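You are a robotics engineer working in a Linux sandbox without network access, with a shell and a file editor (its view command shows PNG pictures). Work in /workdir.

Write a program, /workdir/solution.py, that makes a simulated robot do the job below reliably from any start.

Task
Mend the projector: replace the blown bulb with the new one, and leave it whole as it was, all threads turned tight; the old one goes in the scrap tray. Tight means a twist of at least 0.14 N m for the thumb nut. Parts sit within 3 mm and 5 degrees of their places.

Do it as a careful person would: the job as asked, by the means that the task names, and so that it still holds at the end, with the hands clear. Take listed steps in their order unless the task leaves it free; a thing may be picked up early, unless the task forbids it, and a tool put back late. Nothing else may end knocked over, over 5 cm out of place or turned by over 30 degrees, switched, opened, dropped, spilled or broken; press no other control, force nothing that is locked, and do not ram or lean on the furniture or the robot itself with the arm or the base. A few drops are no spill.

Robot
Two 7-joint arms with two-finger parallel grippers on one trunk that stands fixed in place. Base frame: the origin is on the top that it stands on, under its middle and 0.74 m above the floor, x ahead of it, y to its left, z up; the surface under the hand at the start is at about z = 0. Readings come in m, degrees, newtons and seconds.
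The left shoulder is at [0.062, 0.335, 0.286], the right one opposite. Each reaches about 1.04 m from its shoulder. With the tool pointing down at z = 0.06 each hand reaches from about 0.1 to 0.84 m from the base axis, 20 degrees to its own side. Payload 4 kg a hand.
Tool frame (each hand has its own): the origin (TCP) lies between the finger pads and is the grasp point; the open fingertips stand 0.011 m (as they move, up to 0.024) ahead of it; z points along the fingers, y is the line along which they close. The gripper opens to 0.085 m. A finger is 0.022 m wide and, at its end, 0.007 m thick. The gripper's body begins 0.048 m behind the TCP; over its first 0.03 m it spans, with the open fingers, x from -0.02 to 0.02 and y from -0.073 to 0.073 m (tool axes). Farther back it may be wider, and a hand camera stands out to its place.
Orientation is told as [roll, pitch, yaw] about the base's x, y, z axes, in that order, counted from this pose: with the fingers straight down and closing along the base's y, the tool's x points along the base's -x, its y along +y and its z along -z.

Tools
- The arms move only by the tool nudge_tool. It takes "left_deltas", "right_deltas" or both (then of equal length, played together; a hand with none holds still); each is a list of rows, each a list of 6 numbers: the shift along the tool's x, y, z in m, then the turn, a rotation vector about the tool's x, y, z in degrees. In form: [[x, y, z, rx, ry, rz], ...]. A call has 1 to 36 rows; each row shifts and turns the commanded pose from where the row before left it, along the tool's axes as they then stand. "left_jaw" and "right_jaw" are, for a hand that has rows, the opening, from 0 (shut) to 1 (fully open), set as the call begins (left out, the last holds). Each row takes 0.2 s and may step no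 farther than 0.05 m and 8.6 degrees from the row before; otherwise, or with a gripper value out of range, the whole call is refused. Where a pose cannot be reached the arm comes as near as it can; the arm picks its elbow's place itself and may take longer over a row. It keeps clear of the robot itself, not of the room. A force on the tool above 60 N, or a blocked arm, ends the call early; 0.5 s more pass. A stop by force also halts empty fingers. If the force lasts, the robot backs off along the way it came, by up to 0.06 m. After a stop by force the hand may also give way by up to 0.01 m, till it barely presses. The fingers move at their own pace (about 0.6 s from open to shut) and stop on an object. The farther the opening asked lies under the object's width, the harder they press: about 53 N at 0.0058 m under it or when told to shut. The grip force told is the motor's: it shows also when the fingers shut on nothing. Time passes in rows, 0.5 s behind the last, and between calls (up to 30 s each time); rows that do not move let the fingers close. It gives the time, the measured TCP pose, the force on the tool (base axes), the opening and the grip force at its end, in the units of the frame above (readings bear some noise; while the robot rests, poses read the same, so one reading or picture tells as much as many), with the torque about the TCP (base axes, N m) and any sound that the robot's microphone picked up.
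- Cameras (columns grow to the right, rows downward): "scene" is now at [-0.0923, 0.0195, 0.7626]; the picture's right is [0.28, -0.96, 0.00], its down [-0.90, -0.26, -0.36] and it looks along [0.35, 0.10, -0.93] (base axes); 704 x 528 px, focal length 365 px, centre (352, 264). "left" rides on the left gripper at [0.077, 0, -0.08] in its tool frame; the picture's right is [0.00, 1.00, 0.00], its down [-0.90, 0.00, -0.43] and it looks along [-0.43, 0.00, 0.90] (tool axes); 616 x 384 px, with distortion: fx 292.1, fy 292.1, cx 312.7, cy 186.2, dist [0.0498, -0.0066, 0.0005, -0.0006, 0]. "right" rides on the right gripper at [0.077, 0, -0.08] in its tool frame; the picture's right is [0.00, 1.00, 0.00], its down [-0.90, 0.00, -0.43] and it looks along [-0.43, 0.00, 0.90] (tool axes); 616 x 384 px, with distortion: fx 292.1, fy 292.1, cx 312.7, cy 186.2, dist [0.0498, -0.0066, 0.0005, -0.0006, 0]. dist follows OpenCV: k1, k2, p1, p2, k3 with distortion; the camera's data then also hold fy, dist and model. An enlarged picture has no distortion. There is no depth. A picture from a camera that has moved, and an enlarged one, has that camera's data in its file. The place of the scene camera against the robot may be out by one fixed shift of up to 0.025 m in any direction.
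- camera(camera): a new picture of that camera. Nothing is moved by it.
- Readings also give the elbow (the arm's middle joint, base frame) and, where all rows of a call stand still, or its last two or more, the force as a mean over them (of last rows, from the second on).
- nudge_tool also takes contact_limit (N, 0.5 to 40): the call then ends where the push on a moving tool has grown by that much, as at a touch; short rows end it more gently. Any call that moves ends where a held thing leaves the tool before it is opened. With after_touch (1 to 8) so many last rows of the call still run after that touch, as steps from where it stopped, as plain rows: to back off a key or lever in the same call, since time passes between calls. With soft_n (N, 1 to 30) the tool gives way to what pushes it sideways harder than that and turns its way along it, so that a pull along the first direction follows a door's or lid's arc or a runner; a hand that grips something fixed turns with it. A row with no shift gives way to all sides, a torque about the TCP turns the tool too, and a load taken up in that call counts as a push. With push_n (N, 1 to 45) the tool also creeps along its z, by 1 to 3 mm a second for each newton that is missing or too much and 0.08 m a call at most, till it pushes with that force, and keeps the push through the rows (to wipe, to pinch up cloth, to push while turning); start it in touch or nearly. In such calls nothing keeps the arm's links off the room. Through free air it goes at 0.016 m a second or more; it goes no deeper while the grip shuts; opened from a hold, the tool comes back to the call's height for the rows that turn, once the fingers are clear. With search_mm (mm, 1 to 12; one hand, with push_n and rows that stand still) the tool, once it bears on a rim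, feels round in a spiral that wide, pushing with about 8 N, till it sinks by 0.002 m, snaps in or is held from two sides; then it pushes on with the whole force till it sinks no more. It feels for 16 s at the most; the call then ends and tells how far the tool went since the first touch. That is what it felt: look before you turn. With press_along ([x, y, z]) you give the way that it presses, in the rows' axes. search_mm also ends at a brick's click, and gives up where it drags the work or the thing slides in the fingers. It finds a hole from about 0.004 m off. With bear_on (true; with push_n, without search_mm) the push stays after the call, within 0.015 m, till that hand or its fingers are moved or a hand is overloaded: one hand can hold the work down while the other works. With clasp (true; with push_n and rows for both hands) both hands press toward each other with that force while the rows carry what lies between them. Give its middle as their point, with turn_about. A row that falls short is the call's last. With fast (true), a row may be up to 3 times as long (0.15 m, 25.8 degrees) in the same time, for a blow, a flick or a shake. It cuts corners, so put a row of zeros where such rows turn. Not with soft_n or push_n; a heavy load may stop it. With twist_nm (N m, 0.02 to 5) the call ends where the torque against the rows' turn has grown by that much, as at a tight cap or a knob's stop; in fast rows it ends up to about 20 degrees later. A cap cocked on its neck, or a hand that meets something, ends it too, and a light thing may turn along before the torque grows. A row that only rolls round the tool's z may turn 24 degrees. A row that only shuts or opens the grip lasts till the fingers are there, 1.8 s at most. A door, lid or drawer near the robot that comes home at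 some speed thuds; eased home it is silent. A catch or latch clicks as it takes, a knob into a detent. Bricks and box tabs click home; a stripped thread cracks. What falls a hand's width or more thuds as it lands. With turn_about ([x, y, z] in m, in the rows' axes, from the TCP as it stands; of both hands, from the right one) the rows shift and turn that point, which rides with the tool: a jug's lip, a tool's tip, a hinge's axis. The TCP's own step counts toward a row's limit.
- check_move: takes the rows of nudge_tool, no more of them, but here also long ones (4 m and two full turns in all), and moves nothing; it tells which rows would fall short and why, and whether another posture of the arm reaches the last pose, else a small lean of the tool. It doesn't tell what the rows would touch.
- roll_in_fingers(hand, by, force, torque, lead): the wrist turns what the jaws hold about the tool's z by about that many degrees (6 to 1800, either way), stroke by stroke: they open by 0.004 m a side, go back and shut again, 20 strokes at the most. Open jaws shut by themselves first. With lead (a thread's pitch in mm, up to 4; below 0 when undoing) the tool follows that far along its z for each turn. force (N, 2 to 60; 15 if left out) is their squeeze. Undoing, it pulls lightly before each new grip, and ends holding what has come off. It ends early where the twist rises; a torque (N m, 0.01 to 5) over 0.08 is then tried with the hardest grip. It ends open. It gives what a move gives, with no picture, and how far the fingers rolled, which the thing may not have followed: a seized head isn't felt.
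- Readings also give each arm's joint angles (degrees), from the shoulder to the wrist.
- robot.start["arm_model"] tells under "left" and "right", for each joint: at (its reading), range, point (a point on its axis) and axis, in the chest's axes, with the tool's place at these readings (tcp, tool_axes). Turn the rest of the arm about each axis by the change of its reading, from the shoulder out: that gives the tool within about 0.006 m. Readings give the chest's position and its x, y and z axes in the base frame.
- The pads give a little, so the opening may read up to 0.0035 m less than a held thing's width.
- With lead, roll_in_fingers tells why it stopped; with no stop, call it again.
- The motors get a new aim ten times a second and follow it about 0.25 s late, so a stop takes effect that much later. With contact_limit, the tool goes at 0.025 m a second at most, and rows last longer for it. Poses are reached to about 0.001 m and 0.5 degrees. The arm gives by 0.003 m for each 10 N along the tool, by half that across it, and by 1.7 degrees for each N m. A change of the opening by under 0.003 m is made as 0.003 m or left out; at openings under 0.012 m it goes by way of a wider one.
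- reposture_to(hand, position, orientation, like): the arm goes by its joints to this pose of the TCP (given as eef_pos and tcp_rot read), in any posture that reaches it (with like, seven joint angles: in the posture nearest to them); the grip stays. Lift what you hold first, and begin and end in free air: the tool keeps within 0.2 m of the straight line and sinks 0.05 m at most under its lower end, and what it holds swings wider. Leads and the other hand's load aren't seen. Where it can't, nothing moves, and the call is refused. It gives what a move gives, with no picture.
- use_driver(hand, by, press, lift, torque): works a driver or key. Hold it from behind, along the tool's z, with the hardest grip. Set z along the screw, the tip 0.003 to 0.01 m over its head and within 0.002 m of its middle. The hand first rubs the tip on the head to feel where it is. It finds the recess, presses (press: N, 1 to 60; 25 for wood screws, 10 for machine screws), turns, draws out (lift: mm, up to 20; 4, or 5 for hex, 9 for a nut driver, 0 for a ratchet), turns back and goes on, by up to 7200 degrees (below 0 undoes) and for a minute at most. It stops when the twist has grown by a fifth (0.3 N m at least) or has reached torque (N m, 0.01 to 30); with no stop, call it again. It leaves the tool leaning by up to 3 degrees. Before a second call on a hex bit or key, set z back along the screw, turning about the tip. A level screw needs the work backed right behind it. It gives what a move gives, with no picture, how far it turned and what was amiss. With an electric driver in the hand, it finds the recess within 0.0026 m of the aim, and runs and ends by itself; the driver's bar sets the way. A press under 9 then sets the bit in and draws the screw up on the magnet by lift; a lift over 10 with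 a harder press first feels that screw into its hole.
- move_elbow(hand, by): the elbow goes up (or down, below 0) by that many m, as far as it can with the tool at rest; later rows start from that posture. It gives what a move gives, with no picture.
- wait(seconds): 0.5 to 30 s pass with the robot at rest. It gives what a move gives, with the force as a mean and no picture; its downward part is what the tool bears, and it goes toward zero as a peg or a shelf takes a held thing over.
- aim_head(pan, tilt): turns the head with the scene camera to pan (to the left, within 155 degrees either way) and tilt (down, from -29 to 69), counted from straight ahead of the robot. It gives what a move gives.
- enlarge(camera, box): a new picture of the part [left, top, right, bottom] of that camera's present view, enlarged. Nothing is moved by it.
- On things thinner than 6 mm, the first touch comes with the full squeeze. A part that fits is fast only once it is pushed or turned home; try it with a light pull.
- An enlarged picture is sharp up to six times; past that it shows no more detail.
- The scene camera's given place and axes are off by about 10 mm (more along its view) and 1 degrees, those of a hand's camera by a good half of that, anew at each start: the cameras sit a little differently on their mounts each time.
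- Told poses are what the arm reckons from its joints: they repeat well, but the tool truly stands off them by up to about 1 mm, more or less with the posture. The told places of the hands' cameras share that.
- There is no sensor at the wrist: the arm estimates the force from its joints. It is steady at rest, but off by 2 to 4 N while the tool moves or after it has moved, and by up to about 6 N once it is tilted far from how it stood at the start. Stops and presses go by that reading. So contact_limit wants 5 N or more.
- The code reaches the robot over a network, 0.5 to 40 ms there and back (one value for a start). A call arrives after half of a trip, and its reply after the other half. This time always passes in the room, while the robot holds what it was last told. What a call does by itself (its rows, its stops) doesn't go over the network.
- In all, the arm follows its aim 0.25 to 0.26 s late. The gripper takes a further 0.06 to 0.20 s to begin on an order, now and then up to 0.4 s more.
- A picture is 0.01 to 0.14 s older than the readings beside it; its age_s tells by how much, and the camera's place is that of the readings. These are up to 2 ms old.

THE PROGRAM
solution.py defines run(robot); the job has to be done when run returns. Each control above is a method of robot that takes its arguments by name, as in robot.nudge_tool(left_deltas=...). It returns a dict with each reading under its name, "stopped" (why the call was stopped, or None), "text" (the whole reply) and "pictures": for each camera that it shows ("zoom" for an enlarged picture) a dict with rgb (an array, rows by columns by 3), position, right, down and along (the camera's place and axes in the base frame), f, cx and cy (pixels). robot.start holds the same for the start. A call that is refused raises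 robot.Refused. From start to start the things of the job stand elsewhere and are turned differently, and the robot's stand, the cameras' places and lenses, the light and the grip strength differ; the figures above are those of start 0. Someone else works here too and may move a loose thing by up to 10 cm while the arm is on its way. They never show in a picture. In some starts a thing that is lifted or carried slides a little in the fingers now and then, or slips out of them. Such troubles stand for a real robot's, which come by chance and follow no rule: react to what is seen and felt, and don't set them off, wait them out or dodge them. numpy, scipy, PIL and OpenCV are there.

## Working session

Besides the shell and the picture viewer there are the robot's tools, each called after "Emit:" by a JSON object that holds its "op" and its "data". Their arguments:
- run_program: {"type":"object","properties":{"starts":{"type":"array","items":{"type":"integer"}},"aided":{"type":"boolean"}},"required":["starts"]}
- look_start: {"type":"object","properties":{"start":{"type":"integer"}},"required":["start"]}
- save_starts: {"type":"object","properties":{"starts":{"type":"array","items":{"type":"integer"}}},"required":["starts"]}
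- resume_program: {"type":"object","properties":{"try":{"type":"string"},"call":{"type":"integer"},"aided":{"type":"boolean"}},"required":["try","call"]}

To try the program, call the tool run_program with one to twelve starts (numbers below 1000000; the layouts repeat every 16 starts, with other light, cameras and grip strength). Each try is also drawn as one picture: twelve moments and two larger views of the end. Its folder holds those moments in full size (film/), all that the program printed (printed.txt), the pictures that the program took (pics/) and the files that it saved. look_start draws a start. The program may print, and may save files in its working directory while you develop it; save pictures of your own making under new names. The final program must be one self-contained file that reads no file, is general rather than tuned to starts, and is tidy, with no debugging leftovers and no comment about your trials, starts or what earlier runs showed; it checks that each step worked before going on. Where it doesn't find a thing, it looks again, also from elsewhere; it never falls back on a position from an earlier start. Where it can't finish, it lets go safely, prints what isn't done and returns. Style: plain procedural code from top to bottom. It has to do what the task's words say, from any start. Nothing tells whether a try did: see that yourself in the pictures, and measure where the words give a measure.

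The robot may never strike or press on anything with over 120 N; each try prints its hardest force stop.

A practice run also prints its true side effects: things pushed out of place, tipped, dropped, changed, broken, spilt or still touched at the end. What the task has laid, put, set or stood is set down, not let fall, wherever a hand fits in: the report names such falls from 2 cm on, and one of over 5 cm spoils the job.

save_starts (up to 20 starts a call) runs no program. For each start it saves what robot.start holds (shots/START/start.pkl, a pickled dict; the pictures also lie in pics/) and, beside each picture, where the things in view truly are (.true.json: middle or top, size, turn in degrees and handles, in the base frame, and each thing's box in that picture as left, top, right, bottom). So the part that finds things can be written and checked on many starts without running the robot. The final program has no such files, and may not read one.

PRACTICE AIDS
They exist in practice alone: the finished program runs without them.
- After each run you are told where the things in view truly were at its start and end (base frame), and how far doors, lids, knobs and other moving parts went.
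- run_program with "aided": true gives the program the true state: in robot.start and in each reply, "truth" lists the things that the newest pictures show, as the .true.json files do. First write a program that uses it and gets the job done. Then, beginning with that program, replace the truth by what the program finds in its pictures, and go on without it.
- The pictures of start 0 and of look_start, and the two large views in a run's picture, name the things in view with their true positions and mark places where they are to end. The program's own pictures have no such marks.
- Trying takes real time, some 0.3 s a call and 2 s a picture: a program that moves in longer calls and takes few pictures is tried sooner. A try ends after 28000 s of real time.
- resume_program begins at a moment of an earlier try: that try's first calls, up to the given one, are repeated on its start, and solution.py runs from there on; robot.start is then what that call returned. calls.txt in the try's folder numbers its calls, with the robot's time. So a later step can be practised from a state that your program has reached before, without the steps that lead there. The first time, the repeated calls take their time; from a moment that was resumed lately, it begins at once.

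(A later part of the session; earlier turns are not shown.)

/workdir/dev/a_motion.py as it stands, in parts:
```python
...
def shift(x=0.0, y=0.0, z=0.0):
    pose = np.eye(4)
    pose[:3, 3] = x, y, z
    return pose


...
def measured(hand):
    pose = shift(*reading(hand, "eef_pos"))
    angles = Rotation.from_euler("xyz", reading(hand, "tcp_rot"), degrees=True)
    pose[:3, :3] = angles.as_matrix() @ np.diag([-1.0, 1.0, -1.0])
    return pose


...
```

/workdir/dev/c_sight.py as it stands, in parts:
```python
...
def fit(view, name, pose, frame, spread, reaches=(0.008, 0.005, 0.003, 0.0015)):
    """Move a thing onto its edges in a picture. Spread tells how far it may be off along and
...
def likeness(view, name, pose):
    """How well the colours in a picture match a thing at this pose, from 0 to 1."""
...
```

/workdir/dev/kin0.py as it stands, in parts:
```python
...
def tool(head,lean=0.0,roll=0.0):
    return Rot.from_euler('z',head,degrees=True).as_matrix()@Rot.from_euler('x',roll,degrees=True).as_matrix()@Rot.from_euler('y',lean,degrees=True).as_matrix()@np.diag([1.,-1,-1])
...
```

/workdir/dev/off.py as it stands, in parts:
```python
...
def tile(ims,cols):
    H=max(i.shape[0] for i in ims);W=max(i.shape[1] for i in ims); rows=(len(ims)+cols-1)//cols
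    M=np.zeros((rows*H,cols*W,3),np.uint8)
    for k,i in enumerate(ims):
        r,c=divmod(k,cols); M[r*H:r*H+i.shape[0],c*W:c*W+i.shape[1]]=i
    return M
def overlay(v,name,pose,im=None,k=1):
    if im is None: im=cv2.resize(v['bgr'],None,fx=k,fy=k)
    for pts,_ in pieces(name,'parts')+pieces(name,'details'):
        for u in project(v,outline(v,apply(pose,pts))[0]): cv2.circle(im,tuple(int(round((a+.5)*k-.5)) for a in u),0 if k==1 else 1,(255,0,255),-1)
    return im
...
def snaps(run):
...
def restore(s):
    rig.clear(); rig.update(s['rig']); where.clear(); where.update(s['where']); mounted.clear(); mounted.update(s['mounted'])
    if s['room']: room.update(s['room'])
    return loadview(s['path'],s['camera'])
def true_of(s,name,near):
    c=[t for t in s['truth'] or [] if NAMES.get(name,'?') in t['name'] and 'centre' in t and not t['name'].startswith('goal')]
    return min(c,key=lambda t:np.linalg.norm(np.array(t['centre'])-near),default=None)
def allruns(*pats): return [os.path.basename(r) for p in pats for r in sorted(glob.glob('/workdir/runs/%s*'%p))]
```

View /workdir/pics/a.png

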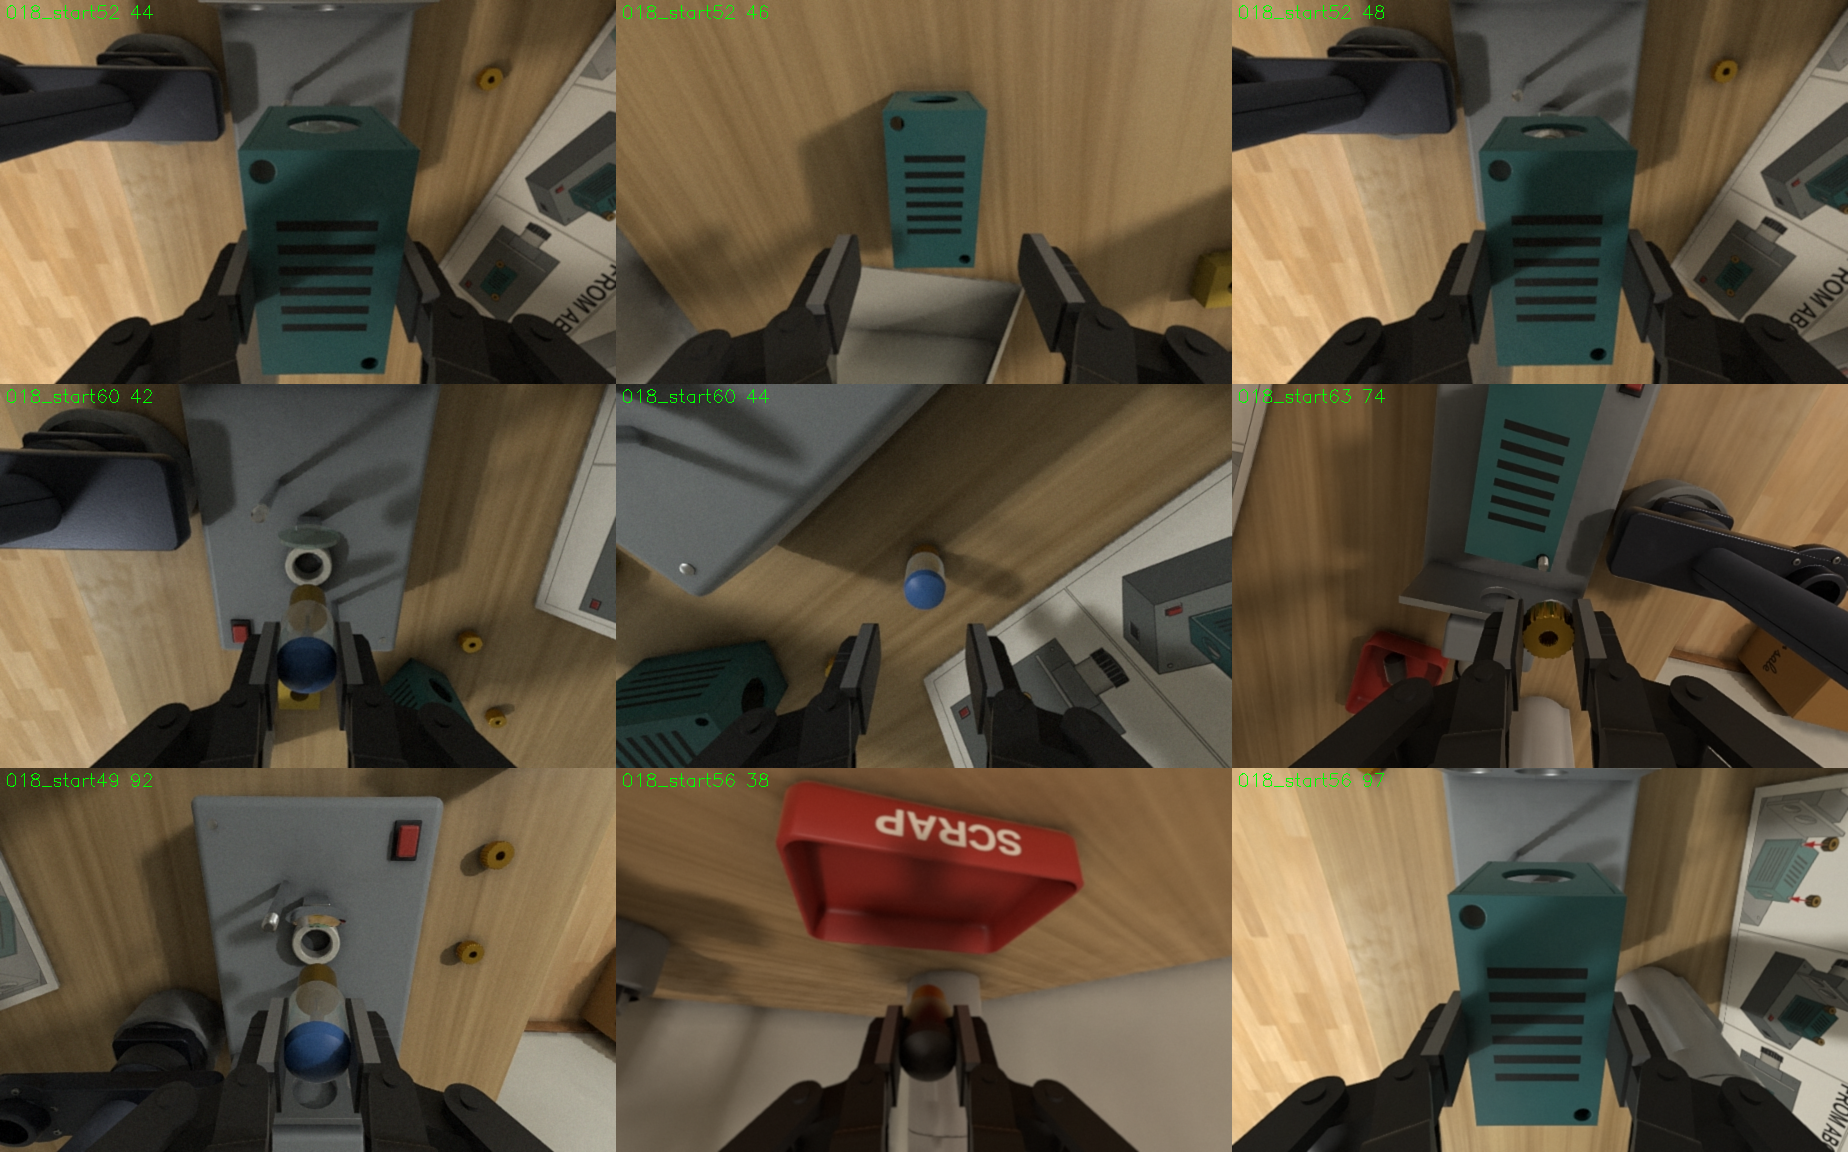

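```bash
cd /workdir && cat > dev/t22.py <<'E'
for f in ('a_motion','b_things','c_sight','d_plan','off'): exec(open(f'/workdir/dev/{f}.py').read())
def hold_fit(view,name,tool,hold):
    frame=tool@shift(*hold[:3,3])
    return fit(view,name,tool@hold,frame,(0.003,0.001,0.006,0.5,3,0.5),(0.012,0.008,0.005,0.003,0.0015))
R={}; ims=[]
for run in allruns(*sys.argv[1:]):
    for s in snaps(run):
        ld=s['rig']['load']
        if not ld or s['camera']!=ld['hand'] or 'bring' not in s['stack']: continue
        v=restore(s); n=ld['name']; tool=measured(ld['hand']); t=true_of(s,n,tool[:3,3])
        if not t: continue
        p0=tool@ld['hold']; p=hold_fit(v,n,tool,ld['hold'])
        E=lambda p:(tool[:3,:3].T@(np.array(t['centre'])-p[:3,3]))*1e3
        tilt=lambda p:np.degrees(np.arccos(min(1,p[2,2])))
        e0,e=E(p0),E(p); R.setdefault(n[-4:],[]).append(np.r_[e0,tilt(p0)-t['tilt'],e,tilt(p)-t['tilt'],likeness(v,n,p)])
        if np.abs(e).max()>2.5 or abs(tilt(p)-t['tilt'])>2.5:
            print(run[4:],s['n'],n,'before',e0.round(1),'after',e.round(1),'tilt %.0f %.0f true %d like %.2f'%(tilt(p0),tilt(p),t['tilt'],likeness(v,n,p)))
            ims.append(overlay(v,n,p)[80:384,200:430])
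for n,r in R.items(): r=np.array(r); print(n,len(r),'rms before',np.sqrt((r[:,:4]**2).mean(0)).round(1),'after mean',r[:,4:8].mean(0).round(1),'sd',r[:,4:8].std(0).round(1),'like',np.percentile(r[:,8],[0,10,50]).round(2))
if ims: cv2.imwrite('/workdir/pics/a.png',tile(ims[:16],8))
E
sed -i "s/R.setdefault(n\[-4:\]/R.setdefault(n.replace('front ','').replace('rear ','')/" dev/t22.py; time python dev/t22.py 018 | cut -c1-170
```

```text
start48 24 new bulb before [-1.5 -0.2  0.5] after [-0.6  0.1 -2.1] tilt 90 87 true 90 like 0.36
start48 30 front nut before [0.  0.2 0.6] after [ 6.7 -0.8 -7.2] tilt 0 6 true 0 like 0.83
start48 33 rear nut before [ 0.1 -0.7  0.4] after [ 5.7 -1.1 -7. ] tilt 0 4 true 1 like 0.89
start48 39 old bulb before [ 1.7 -0.4 -0.7] after [-6.7  0.3  7.1] tilt 45 52 true 45 like 0.23
start49 32 front nut before [ 0.2 -1.1 -0.7] after [  8.6  -1.  -10.8] tilt 0 4 true 0 like 0.90
start49 35 rear nut before [-0.2 -0.3  0.8] after [ 7.6 -0.4 -7.2] tilt 0 6 true 0 like 0.90
start49 41 old bulb before [-0.4  0.1  0.1] after [-6.2 -0.3  8. ] tilt 60 65 true 61 like 0.47
start49 96 front nut before [-0.6 -0.   0.1] after [ 8.9 -0.2 -7.9] tilt 0 4 true 0 like 0.88
start49 100 rear nut before [-0.6  0.   1.9] after [ 6.5  0.1 -6.2] tilt 0 2 true 0 like 0.85
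start52 24 new bulb before [-1.7  0.   0.4] after [ 2.2 -0.5 -1.8] tilt 90 86 true 90 like 0.50
start52 30 front nut before [-0.7  0.1 -0.1] after [ 8.5 -1.6 -9.4] tilt 0 5 true 0 like 0.88
start52 33 rear nut before [0.2 0.4 0.3] after [ 7.3 -0.8 -7.3] tilt 0 6 true 1 like 0.90
start52 42 new bulb before [-1.1 -0.6  0.1] after [ 3.7 -0.1 -4.1] tilt 0 0 true 0 like 0.91
start55 32 front nut before [0.  1.2 0.2] after [ 5.9  2.1 -6.5] tilt 0 5 true 0 like 0.90
start55 35 rear nut before [0.  0.3 0.1] after [ 5.3  1.5 -5.4] tilt 0 5 true 0 like 0.90
start55 41 old bulb before [-0.8  0.9 -0.5] after [-9.8  1.  11.4] tilt 60 66 true 60 like 0.00
start55 48 front nut before [-0.2 -0.2 -0.5] after [ 7.   0.4 -7.5] tilt 0 6 true 0 like 0.84
start55 52 rear nut before [-1.   0.6 -0.4] after [ 4.5  1.3 -6.3] tilt 0 6 true 0 like 0.88
start56 29 front nut before [ 0.8  0.2 -0.4] after [ 3.7  0.9 -3.2] tilt 0 0 true 0 like 0.86
start56 32 rear nut before [-0.9 -0.5 -0.2] after [ 11.5  -0.3 -11.9] tilt 0 4 true 0 like 0.91
start56 38 old bulb before [0.4 0.7 0.5] after [-11.1   1.3  13.2] tilt 60 64 true 56 like 0.23
start56 95 new bulb before [0.2 0.7 1.1] after [ 4.   1.  -5.1] tilt 0 0 true 1 like 0.92
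start58 26 new bulb before [-0.6  0.1 -0.1] after [ 1.4  0.3 -0.8] tilt 90 87 true 90 like 0.64
start58 32 front nut before [-0.5 -0.2 -0.4] after [ 7.8  0.7 -8.1] tilt 0 5 true 0 like 0.91
start58 35 rear nut before [-0.8  0.7 -0.5] after [ 8.5  1.1 -8.2] tilt 0 5 true 1 like 0.91
start58 41 old bulb before [ 0.5 -0.5 -0.5] after [-10.    0.1  12.5] tilt 60 64 true 56 like 0.31
start58 42 old bulb before [ 0.1 -0.3  0.1] after [-10.2   0.3  13.2] tilt 60 64 true 56 like 0.16
start59 32 front nut before [ 0.4 -0.7 -0.2] after [ 7.  -0.1 -7. ] tilt 0 5 true 0 like 0.91
start59 35 rear nut before [-0.6 -0.4  0.4] after [ 3.2 -0.1 -3.5] tilt 0 2 true 0 like 0.89
start59 41 old bulb before [ 0.2 -0.4  0.2] after [ 2.6 -0.9 -4.7] tilt 60 58 true 57 like 0.82
start59 42 old bulb before [ 0.4 -0.2 -0.4] after [ 3.6 -0.  -4.1] tilt 0 2 true 3 like 0.73
start59 47 old bulb before [ 0.5 -0.7 -0.5] after [ 2.3 -1.2 -5. ] tilt 60 61 true 60 like 0.86
start59 54 front nut before [-1.7 -0.2 -0.2] after [ 7.1  0.9 -8.3] tilt 0 4 true 0 like 0.86
start59 58 rear nut before [-1.7  0.3  0.4] after [ 8.8  0.9 -9.4] tilt 0 4 true 0 like 0.90
start60 24 new bulb before [-0.6  0.2  1.3] after [ 2.4  0.4 -2.8] tilt 90 85 true 89 like 0.00
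start60 30 front nut before [ 0.1  0.5 -0.5] after [  9.8   0.1 -10.2] tilt 0 1 true 0 like 0.88
start60 33 rear nut before [ 0.3  0.8 -0.7] after [ 9.4  0.3 -9. ] tilt 0 6 true 1 like 0.91
start60 39 old bulb before [-0.6 -0.3  0.3] after [ 1.3 -0.4 -3.1] tilt 45 46 true 45 like 0.85
start60 52 front nut before [-0.3 -0.1 -0.1] after [  9.7   1.1 -11.1] tilt 0 4 true 0 like 0.88
start60 56 rear nut before [-0.6  0.5  0.3] after [ 9.9  0.2 -9.5] tilt 0 6 true 0 like 0.88
start61 29 front nut before [ 0.1 -0.4 -0.1] after [ 7.  -0.7 -7.8] tilt 0 5 true 0 like 0.91
start61 32 rear nut before [ 0.2 -0.3  0.4] after [10.6  0.4 -9.1] tilt 0 5 true 0 like 0.89
start61 38 old bulb before [ 0.1  0.8 -0.4] after [-8.8  0.6 10.2] tilt 60 67 true 60 like 0.32
start61 182 new bulb before [0.2 1.1 0. ] after [ 2.2  1.2 -2.5] tilt 0 0 true 0 like 0.92
start61 190 front nut before [ 0.2 -0.4 -0.1] after [ 8.   0.8 -6.7] tilt 0 6 true 0 like 0.88
start61 194 rear nut before [ 1.  -0.4 -0.1] after [ 4.   0.6 -2.9] tilt 0 1 true 0 like 0.85
start62 29 front nut before [-0.2  0.6 -0. ] after [ 10.3  -0.1 -10. ] tilt 0 0 true 0 like 0.90
start62 32 rear nut before [-0.7 -0.4 -0.2] after [ 8.7 -0.3 -9.4] tilt 0 4 true 0 like 0.91
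start62 38 old bulb before [-0.  -1.8 -0.4] after [-10.9  -0.3  11.8] tilt 60 67 true 59 like 0.16
start63 25 new bulb before [-0.6  0.9 -0.5] after [-0.9  0.  -1.8] tilt 90 87 true 90 like 0.75
start63 31 front nut before [ 0.2 -0.8 -0.5] after [ 7.3  0.2 -7.9] tilt 0 5 true 0 like 0.86
start63 34 rear nut before [ 0.7 -1.1 -0.8] after [ 5.7 -0.1 -9.5] tilt 0 5 true 0 like 0.88
start63 40 old bulb before [-1.1 -0.8  0.2] after [-12.9  -0.1  14.1] tilt 45 56 true 45 like 0.18
start63 74 front nut before [-1.9  0.7  1.1] after [ 7.  -0.5 -9.7] tilt 0 5 true 0 like 0.82
start63 78 rear nut before [-1.9  0.2  0.2] after [ 7.3  1.1 -9.1] tilt 0 4 true 0 like 0.82
new bulb 29 rms before [1.  0.6 1.8 0.9] after mean [ 0.3  0.1 -0.4 -0.3] sd [1.6 0.6 1.8 1.7] like [0.   0.47 0.87]
nut 34 rms before [0.8 0.5 0.5 0.3] after mean [ 7.5  0.2 -7.9  4.2] sd [2.  0.8 2.1 1.6] like [0.82 0.84 0.89]
hood 34 rms before [4.2 0.6 6.4 3.5] after mean [-0.2 -0.2  0.1  0.2] sd [0.7 0.7 0.4 0.4] like [0.55 0.71 0.85]
old bulb 14 rms before [0.6 0.7 0.4 2.2] after mean [-5.4  0.   5.9  5. ] sd [5.9 0.7 7.4 3.9] like [0.   0.16 0.31]
real	0m7.334s
user	0m7.256s
sys	0m0.139s
```

```bash
cd /workdir && for s in 49 52 56 60 61 63; do grep -B2 "feel_for_hole" runs/018_start$s/log.txt | grep -v "^--" | sed -E 's/ q\[[^]]*\]//; s/put_on>//; s/; the commanded pose.*one//; s/stopped in row [0-9]+ \([a-z]+ hand\): //; s/ +/ /g; s/ w[0-9.]+ g[0-9]+//; s/STOP the push.*//' | sed "s/^/$s /" | cut -c1-230; done
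```

```text
49  715.4 lower>feel_down r [149.7, 143.2, 143.7] [-0.2, -0.2, -90.0] F[0, -1, 0] M-0.11 STOP the force on the tool changed by as much as was asked; the commanded pose now l 
49  LOWER new bulb 12.5
49  733.3 feel_for_hole r [150.8, 139.4, 131.6] [-0.5, 1.3, -89.1] F[-7, 6, 7] M-0.07 the right tool went since the first touch: [0.001, -0.0033, -0.0002]
52  675.9 lower>feel_down r [150.4, -41.2, 227.8] [0.1, 0.7, -89.6] F[1, -1, -2] M0.06 STOP the force on the tool changed by as much as was asked; the commanded pose now l 
52  LOWER hood 79.8
52  681.8 feel_for_hole r [150.3, -39.6, 200.2] [0.1, 1.2, -91.4] F[1, 1, -3] M0.15 STOP it sank and bears again, or is held from two sides; the commanded pose is now t the right tool went since the first touch: [0.0002, 0.0018, -
52  773.4 lower>feel_down r [149.8, -39.5, 169.2] [-0.1, 0.0, -89.8] F[2, -4, -1] M0.22 STOP the force on the tool changed by as much as was asked; the commanded pose now 
52  LOWER hood 21.0
52  790.3 feel_for_hole r [153.8, -39.7, 163.0] [0.5, -0.6, -90.6] F[0, 2, 7] M0.04 the right tool went since the first touch: [0.0037, -0.0003, -0.0056]
56  774.0 lower>feel_down l [200.9, 183.4, 233.6] [0.0, 0.3, 90.0] F[0, -2, -3] M0.01 STOP the force on the tool changed by as much as was asked; the commanded pose now li 
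56  LOWER hood 85.2
56  788.0 feel_for_hole l [201.3, 185.8, 153.9] [-0.2, 1.0, 88.4] F[0, 0, -2] M0.09 the left tool went since the first touch: [0.0004, 0.001, -0.011]
56  870.3 lower>feel_down l [202.1, 177.0, 228.7] [-0.1, 0.1, 89.8] F[0, 0, -2] M-0.04 STOP the force on the tool changed by as much as was asked; the commanded pose now li 
56  LOWER hood 80.7
56  877.9 feel_for_hole l [202.2, 181.6, 199.3] [0.8, 0.1, 88.3] F[-1, -2, -3] M0.07 STOP it sank and bears again, or is held from two sides; the commanded pose is now th the left tool went since the first touch: [-0.0003, 0.0053,
60  625.0 lower>feel_down r [150.0, -43.2, 137.7] [-0.1, -0.1, -89.6] F[-1, 0, 2] M0.05 STOP the force on the tool changed by as much as was asked; the commanded pose now l 
60  LOWER new bulb 6.7
60  633.7 feel_for_hole r [150.4, -44.5, 138.1] [-0.6, 1.3, -89.7] F[-1, 0, 2] M-0.01 STOP it sank and bears again, or is held from two sides; the commanded pose is now t the right tool went since the first touch: [0.0002, -0.0015
60  774.5 lower>feel_down l [150.5, -33.4, 153.0] [0.0, 15.1, 90.2] F[-1, -1, 0] M0.31 STOP the force on the tool changed by as much as was asked; the commanded pose now li 
60  LOWER hood 5.1
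60  791.7 feel_for_hole l [148.9, -32.5, 152.0] [0.0, 15.9, 89.9] F[0, -1, 4] M0.11 the left tool went since the first touch: [-0.0016, 0.0007, -0.0009]
61 1045.1 lower>feel_down l [200.9, 184.4, 156.6] [-0.2, -0.1, 89.8] F[-1, 2, -1] M0.36 STOP the force on the tool changed by as much as was asked; the commanded pose now li 
61  LOWER hood 8.8
61 1050.7 feel_for_hole l [199.7, 183.5, 155.5] [-0.1, -0.3, 89.7] F[2, 2, 0] M0.20 STOP it sank and bears again, or is held from two sides; the commanded pose is now th the left tool went since the first touch: [-0.0013, -0.0005,
63  763.3 lower>feel_down l [150.0, -35.3, 155.1] [-0.2, 0.1, 89.8] F[0, 2, 0] M-0.01 STOP the force on the tool changed by as much as was asked; the commanded pose now li 
63  LOWER hood 6.7
63  780.6 feel_for_hole l [150.8, -34.5, 151.1] [0.0, 0.6, 89.9] F[-11, 4, 9] M0.09 the left tool went since the first touch: [0.0012, 0.0008, -0.0008]
63  815.0 lower>feel_down l [128.5, 10.1, 186.5] [0.1, 0.1, 104.7] F[-1, 0, 1] M-0.16 STOP the force on the tool changed by as much as was asked; the commanded pose now li 
63  LOWER front nut 6.7
63  824.3 feel_for_hole l [130.7, 7.4, 181.3] [-0.5, -0.1, 105.0] F[1, 0, 0] M-0.17 STOP it sank and bears again, or is held from two sides; the commanded pose is now th the left tool went since the first touch: [0.0018, -0.0023, 
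63 1111.8 lower>feel_down l [169.6, -82.1, 185.2] [-0.1, 0.3, -15.0] F[0, 1, 0] M-0.14 STOP the force on the tool changed by as much as was asked; the commanded pose now li 
63  LOWER rear nut 5.2
63 1117.6 feel_for_hole l [169.0, -79.6, 179.9] [-0.4, 0.2, -15.1] F[0, 0, 2] M-0.23 STOP it sank and bears again, or is held from two sides; the commanded pose is now th the left tool went since the first touch: [-0.0009, 0.0026,
```

```bash
cd /workdir && ls && wc -l dev/[a-e]_*.py dev/z_hook.py && cat dev/a_motion.py dev/b_things.py
```

```text
dev
dev_bak1
log.txt
mk.sh
mont.py
pics
pm.py
runs
shots
snaps.pkl
solution.py
start0
tw.py
  263 dev/a_motion.py
  122 dev/b_things.py
  285 dev/c_sight.py
  354 dev/d_plan.py
  589 dev/e_job.py
   69 dev/z_hook.py
 1682 total
"""Mend the projector: nuts off, hood off, old bulb to the tray, new bulb in, hood on, nuts tight.

Lengths are in m, angles in degrees, and poses are 4 x 4 matrices in the base frame.
A step that goes wrong raises RuntimeError; it is then begun again from a fresh look.
"""
import heapq
import itertools

import cv2
import numpy as np
from scipy.optimize import least_squares
from scipy.spatial.distance import cdist
from scipy.spatial.transform import Rotation

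# ----------------------------------------------------------------------------- poses

FINGERS_DOWN = np.diag([1.0, -1.0, -1.0, 1.0])
HALF_TURN = np.diag([-1.0, -1.0, 1.0, 1.0])


def shift(x=0.0, y=0.0, z=0.0):
    pose = np.eye(4)
    pose[:3, 3] = x, y, z
    return pose


def turn(axis, degrees):
    i, j = {"x": (1, 2), "y": (2, 0), "z": (0, 1)}[axis]
    cos, sin = np.cos(np.radians(degrees)), np.sin(np.radians(degrees))
    pose = np.eye(4)
    pose[i, i], pose[i, j], pose[j, i], pose[j, j] = cos, -sin, sin, cos
    return pose


def step(row):
    """The pose change of a row: a shift, then a rotation vector."""
    pose = shift(*row[:3])
    pose[:3, :3] = cv2.Rodrigues(np.radians(np.array(row[3:], float)))[0]
    return pose


def row_between(first, second):
    change = np.linalg.inv(first) @ second
    return np.r_[change[:3, 3], Rotation.from_matrix(change[:3, :3]).as_rotvec(degrees=True)]


def apply(pose, points):
    return np.asarray(points) @ pose[:3, :3].T + pose[:3, 3]


def bearing(vector):
    return np.degrees(np.arctan2(vector[1], vector[0]))


def distance(first, second):
    return np.linalg.norm(first[:3, 3] - second[:3, 3])


def raised(pose, height):
    return shift(z=height) @ pose


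def tool_pose(point, heading, lean=0.0):
    """Fingers down at a point, the camera toward the heading; a lean above 0 lowers the camera."""
    return shift(*point) @ turn("z", heading) @ turn("y", lean) @ FINGERS_DOWN


# ----------------------------------------------------------------------------- the arms

SIDE = {"left": 1, "right": -1}
UPPER_ARM, FOREARM, WRIST_TO_TCP = 0.421, 0.3145, 0.3095
JOINT_LIMITS = np.array([170, 120, 170, 142, 170, 113, 170])
FULL_OPENING = 0.085

rig = {}


def shoulder(hand):
    return np.array([0.06, 0.33 * SIDE[hand], 0.286])


def other(hand):
    return "left" if hand == "right" else "right"


def outward(hand, point):
    """The heading at which the last joint is in the middle of its range."""
    return bearing(np.asarray(point)[:2] - shoulder(hand)[:2])


def links(hand, joints):
    """Elbow, wrist and tool pose at these joint angles."""
    side = SIDE[hand]
    elbow = (shift(*shoulder(hand)) @ turn("z", -side * joints[0]) @ turn("y", joints[1])
             @ shift(z=UPPER_ARM))
    wrist = elbow @ turn("z", side * joints[2]) @ turn("y", joints[3]) @ shift(z=FOREARM)
    tool = (wrist @ turn("z", side * joints[4]) @ turn("y", joints[5]) @ turn("z", side * joints[6])
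            @ shift(z=WRIST_TO_TCP) @ HALF_TURN)
    return elbow[:3, 3], wrist[:3, 3], tool


def posture(hand, pose, like=np.zeros(7)):
    """Joint angles for a tool pose with the elbow straight up, or None if it is out of reach."""
    span = pose[:3, 3] - WRIST_TO_TCP * pose[:3, 2] - shoulder(hand)
    length = np.linalg.norm(span)
    if not 0.2 < length < UPPER_ARM + FOREARM - 0.015 or np.hypot(span[0], span[1]) < 0.1:
        return None
    bend = np.arccos((length ** 2 - UPPER_ARM ** 2 - FOREARM ** 2) / (2 * UPPER_ARM * FOREARM))
    tip = np.arccos(span[2] / length) - np.arcsin(FOREARM * np.sin(bend) / length)
    swing, tip, bend = bearing(span), np.degrees(tip), np.degrees(bend)
    hand_turn = (turn("z", swing) @ turn("y", tip + bend)).T @ pose @ HALF_TURN
    options = []
    for flip in (0, 180):
        roll = (bearing(hand_turn[:3, 2]) + flip + 180) % 360 - 180
        rest = turn("z", -roll) @ hand_turn
        pitch = np.degrees(np.arctan2(rest[0, 2], rest[2, 2]))
        spin = bearing((turn("y", -pitch) @ rest)[:3, 0])
        side = SIDE[hand]
        joints = np.array([-side * swing, tip, 0, bend, side * roll, pitch, side * spin])
        if abs(swing) < 125 and (np.abs(joints) < JOINT_LIMITS).all():
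            options.append(joints)
    return min(options, key=lambda q: abs(q[4]) + 0.5 * abs(q[4] - like[4]), default=None)


def fingertip(width):
    """How far the fingertips stand ahead of the TCP at this opening."""
    return np.sqrt(0.0572 ** 2 - (width / 2 - 0.005) ** 2) - 0.0328


def finger_balls(width):
    """Balls (x, y, z, radius) in the tool frame that cover both fingers."""
    pad, tip = width / 2, fingertip(width)
    quarter = [(0.0075, pad + 0.0035, tip - 0.0035, 0.005), (0.0075, pad + 0.0035, tip - 0.012, 0.005),
               (0.0075, pad + 0.005, tip - 0.022, 0.007), (0.0065, pad + 0.01, tip - 0.036, 0.011),
               (0.0065, pad + 0.0255, tip - 0.051, 0.011), (0.013, pad + 0.006, tip - 0.048, 0.011),
               (0.005, pad / 2 + 0.04, -0.056, 0.016), (0.004, 0.054, -0.078, 0.02)]
    return np.array([(a * x, b * y, z, r) for x, y, z, r in quarter for a in (1, -1) for b in (1, -1)])


HAND_BALLS = np.array([
    (0, 0.02, -0.073, 0.029), (0, -0.02, -0.073, 0.029), (0, 0, -0.11, 0.048), (0, 0, -0.15, 0.052),
    (-0.04, 0, -0.107, 0.033), (0.072, 0.01, -0.092, 0.031), (0.072, -0.01, -0.092, 0.031),
    (0.048, 0.025, -0.175, 0.036), (0.048, -0.025, -0.175, 0.036), (0, 0, -0.2, 0.058),
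    (0, 0, -0.25, 0.06), (0, 0, -0.31, 0.068)])
MAST_BALLS = np.array([(-0.01 - 0.105 * t, 0, 0.13 + 0.47 * t, 0.03) for t in np.linspace(-0.1, 1.1, 20)]
                      + [(-0.11, 0, 0.76, 0.1)])


def placed(pose, balls):
    return np.c_[apply(pose, balls[:, :3]), balls[:, 3]]


def rod(start, end, radius, count):
    return np.c_[np.linspace(start, end, count), np.full(count, radius)]


def column_balls(hand):
    return rod(shoulder(hand) * [1, 1, 0], shoulder(hand), 0.048, 13)


def arm_balls(hand, joints):
    elbow, wrist, _ = links(hand, joints)
    return np.r_[rod(shoulder(hand), elbow, 0.068, 8), rod(elbow, wrist, 0.064, 6)]


def robot_balls(hand):
    """Balls that cover one whole arm as it stands."""
    gripper = np.r_[HAND_BALLS, finger_balls(reading(hand, "gripper_width"))]
    return np.r_[column_balls(hand), arm_balls(hand, reading(hand, "joint angles")),
                 placed(measured(hand), gripper)]


# ----------------------------------------------------------------------------- commands


def command(name, **arguments):
    reply = getattr(rig["robot"], name)(**arguments)
    if "clock" in reply:
        rig["now"] = reply
    return reply


def reading(hand, name):
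    return np.array(rig["now"][hand + "_" + name])


def measured(hand):
    pose = shift(*reading(hand, "eef_pos"))
    angles = Rotation.from_euler("xyz", reading(hand, "tcp_rot"), degrees=True)
    pose[:3, :3] = angles.as_matrix() @ np.diag([-1.0, 1.0, -1.0])
    return pose


def aim(hand):
    """The pose that the hand was last told to take."""
    return rig["aim"][hand]


def rows_through(hand, poses):
    """Rows from the present aim through these poses, as finely rounded as the robot takes them."""
    rows, at = [], aim(hand)
    for pose in poses:
        row = row_between(at, pose)
        rows.append(np.r_[row[:3].round(4), row[3:].round(1)].tolist())
        at = at @ step(rows[-1])
    return rows, at


def stopped_as_asked(hand, reply):
    """True for a stop by a touch that was asked for; any other stop is a trouble."""
    why = reply["stopped"] or ("out of reach" if "out of reach" in reply["text"] else None)
    if why:
        rig["aim"][hand] = measured(hand)
        if "asked" not in why:
            raise RuntimeError("the %s hand stopped: %s" % (hand, why))
    return bool(why)


def play(hand, poses, width=None, **limits):
    """Move through the poses, a row each. Returns whether one of the limits ended the move."""
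    for first in range(0, len(poses), 36):
        rows, end = rows_through(hand, poses[first:first + 36])
        arguments = {hand + "_deltas": rows, **limits}
        if width is not None:
            arguments[hand + "_jaw"] = float(np.clip(width / FULL_OPENING, 0, 1))
        reply = command("nudge_tool", **arguments)
        rig["aim"][hand] = end
        if stopped_as_asked(hand, reply):
            return True
    return False


def line(first, second, stride=0.03, sweep=8.0):
    row = row_between(first, second)
    count = int(np.ceil(max(1, np.linalg.norm(row[:3]) / stride, np.linalg.norm(row[3:]) / sweep)))
    return [first @ step(row * (i + 1) / count) for i in range(count)]


def move(hand, pose, width=None, stride=0.03, **limits):
    return play(hand, line(aim(hand), pose, stride), width, **limits)


def set_jaws(hand, width):
    play(hand, [aim(hand)], width)
    return float(reading(hand, "gripper_width"))


def spin(hand, degrees, advance=0.0, width=None, per_row=12.0, **limits):
    """Turn about the tool's z while advancing along it; the jaws are set before the turn."""
    count = int(np.ceil(abs(degrees) / per_row))
    parts = np.arange(0 if width is not None else 1, count + 1) / count
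    poses = [aim(hand) @ shift(z=advance * part) @ turn("z", degrees * part) for part in parts]
    return play(hand, poses, width, **limits)


def reposture(hand, pose, joints):
    angles = Rotation.from_matrix(pose[:3, :3] @ np.diag([-1.0, 1.0, -1.0])).as_euler("xyz", degrees=True)
    reply = command("reposture_to", hand=hand, position=pose[:3, 3].round(4).tolist(),
                    orientation=angles.round(2).tolist(), like=joints.round(1).tolist())
    rig["aim"][hand] = pose
    stopped_as_asked(hand, reply)


# ----------------------------------------------------------------------------- the things
# A shape has a frame at its middle, z along its axis (the projector's is on the table under the
# hood, x toward the lens). Its "parts" are convex coloured pieces to find it by, "details" serve
# the last steps of a fit, and "blocks" are the boxes that the robot has to keep clear of.


def box(x, y, z):
    return np.array(list(itertools.product(x, y, z)), float)


def turned(*profile, x=0.0):
    """The points of a round part about a vertical axis, from pairs of radius and height."""
    angles = np.linspace(0, 2 * np.pi, 24, endpoint=False)
    return np.array([(x + r * np.cos(a), r * np.sin(a), z) for r, z in profile for a in angles])


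def solid(half, parts, details=(), **more):
    blocks = np.array([[(-h, h) for h in half]])
    return {"half": half, "parts": parts, "details": list(details), "blocks": blocks, **more}


DECK, HOOD_TOP, POST_TOP, SOCKET_TOP, TRAY_FLOOR = 0.078, 0.148, 0.159, 0.092, 0.004
PITCH = 0.001
BULB_BASE = (turned((0.0097, -0.03), (0.0097, -0.0115)), "brass")
BULB_GLASS = turned((0.0105, -0.0115), (0.0125, -0.007), (0.0125, 0.0205))
BULB_CAP = turned((0.0125, 0.0205), (0.0122, 0.0235), (0.009, 0.0275), (0.003, 0.03))
BULB = {"width": 0.025, "pinch": 0.011, "waist": 0.007, "round": True}
TRAY_OUTLINE = np.concatenate([turned((0.011, 0.014), (0.006, -0.014)) + corner
                               for corner in box((-0.054, 0.054), (-0.039, 0.039), (0,))])

NUT = solid((0.011, 0.011, 0.0075), [(turned((0.0107, -0.0075), (0.0107, 0.007)), "brass")],
            [(turned((0.0033, 0.0068)), "dark")],
            width=0.0218, pinch=0.0065, waist=0.0, round=True)
NEW_BULB = solid((0.0125, 0.0125, 0.03), [(BULB_CAP, "blue"), BULB_BASE, (BULB_GLASS, "grey")], **BULB)
OLD_BULB = solid((0.0125, 0.0125, 0.03), [BULB_BASE, (np.r_[BULB_GLASS, BULB_CAP], "dark")], **BULB)
HOOD = solid((0.052, 0.027, 0.035), [(box((-0.052, 0.052), (-0.027, 0.027), (-0.035, 0.035)), "teal")],
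             [(box((x - 0.0017, x + 0.0017), (-0.0164, 0.0164), (0.0354,)), "slot")
              for x in 0.0015 + 0.0097 * np.arange(-2.5, 3)],
             width=0.054, pinch=0.027, round=False)
HOLDER = solid((0.025, 0.025, 0.009), [(box((-0.025, 0.025), (-0.025, 0.025), (-0.009, 0.009)), "brass")],
               round=False)
TRAY = solid((0.065, 0.05, 0.014), [(TRAY_OUTLINE, "red")], round=False, blocks=np.array([
    [(-0.065, -0.057), (-0.05, 0.05), (-0.014, 0.014)], [(0.057, 0.065), (-0.05, 0.05), (-0.014, 0.014)],
    [(-0.065, 0.065), (-0.05, -0.042), (-0.014, 0.014)], [(-0.065, 0.065), (0.042, 0.05), (-0.014, 0.014)],
    [(-0.065, 0.065), (-0.05, 0.05), (-0.014, TRAY_FLOOR - 0.014)]]))
PROJECTOR = {
    "parts": [(box((-0.0812, -0.0628), (0.0478, 0.0606), (0.080, 0.083)), "red"),
              (box((-0.094, 0.141), (-0.074, 0.074), (0, DECK - 0.001)), "grey")],
    "details": [], "round": False,
    "blocks": np.array([
        [(-0.095, 0.142), (-0.075, 0.075), (0, DECK)], [(0.1, 0.108), (-0.07, 0.07), (0, 0.137)],
        [(0.108, 0.193), (-0.036, 0.036), (0.07, 0.146)], [(-0.084, -0.06), (0.046, 0.062), (0, 0.088)],
        [(0.0425, 0.0475), (0.0175, 0.0225), (0, POST_TOP)],
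        [(-0.0475, -0.0425), (-0.0225, -0.0175), (0, POST_TOP)],
        [(0.019, 0.027), (-0.017, 0.017), (0, 0.13)], [(-0.04, -0.03), (-0.017, 0.017), (0, 0.13)]])}
SOCKET_RING = (turned((0.0158, DECK), (0.0158, SOCKET_TOP - 0.001), x=-0.008), "light")
MAST_BLOCKS = np.array([[(-0.055, 0.055), (-0.055, 0.055), (0, 0.06)], [(-0.1, 0.072), (-0.03, 0.03), (0, 0.115)]])

SHAPES = {"projector": PROJECTOR, "hood": HOOD, "front nut": NUT, "rear nut": NUT, "old bulb": OLD_BULB,
          "new bulb": NEW_BULB, "tray": TRAY, "holder": HOLDER}
HOMES = {"hood": shift(0, 0, 0.113), "front nut": shift(0.0452, 0.0201, 0.1555),
         "rear nut": shift(-0.0452, -0.0201, 0.1555), "old bulb": shift(-0.008, 0, 0.108),
         "new bulb": shift(-0.008, 0, 0.108)}

where = {}
mounted = set()


def home(name):
    return where["projector"] @ HOMES[name]


def upright(pose):
    return pose[2, 2] > 0.8


def hull_points(name):
    return np.concatenate([points for points, _ in SHAPES[name]["parts"]])


def pieces(name, kind):
    """The parts or details of a thing; the projector's take in what is mounted on it in sight."""
    own = list(SHAPES[name][kind])
    if name == "projector":
        riders = [rider for rider in ("hood", "front nut", "rear nut") if rider in mounted]
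        own = [(apply(HOMES[rider], points), colour)
               for rider in riders for points, colour in SHAPES[rider][kind]] + own
        if kind == "details" and "hood" not in mounted:
            own.append(SOCKET_RING)
    return own


def within(name, point, half_x, half_y, middle=0.0):
    if name not in where:
        return False
    x, y, _ = apply(np.linalg.inv(where[name]), point)
    return abs(x - middle) < half_x and abs(y) < half_y


def ground(name, point):
    """The height of the surface on which a loose thing would rest at a point."""
    if name in ("projector", "tray", "holder"):
        return 0.0
    if name != "hood" and within("hood", point, 0.052, 0.027):
        return where["hood"][2, 3] + HOOD["half"][2]
    if within("projector", point, 0.118, 0.075, 0.0235):
        return DECK
    return TRAY_FLOOR if within("tray", point, 0.06, 0.045) else 0.0


def resting_poses(name):
    """The ways in which a thing can rest with its middle over the origin."""
    shape = SHAPES[name]
    if name == "projector":
        return [turn("z", yaw) for yaw in range(0, 360, 10)]
    standing = shift(z=shape["half"][2])
    if not shape["round"]:
        return [turn("z", yaw) @ standing for yaw in range(0, 360 if name == "hood" else 180, 15)]
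    lying = shift(z=shape["half"][0]) @ turn("y", 90)
    return [standing] + [turn("z", yaw) @ lying for yaw in range(0, 360, 20)]
```

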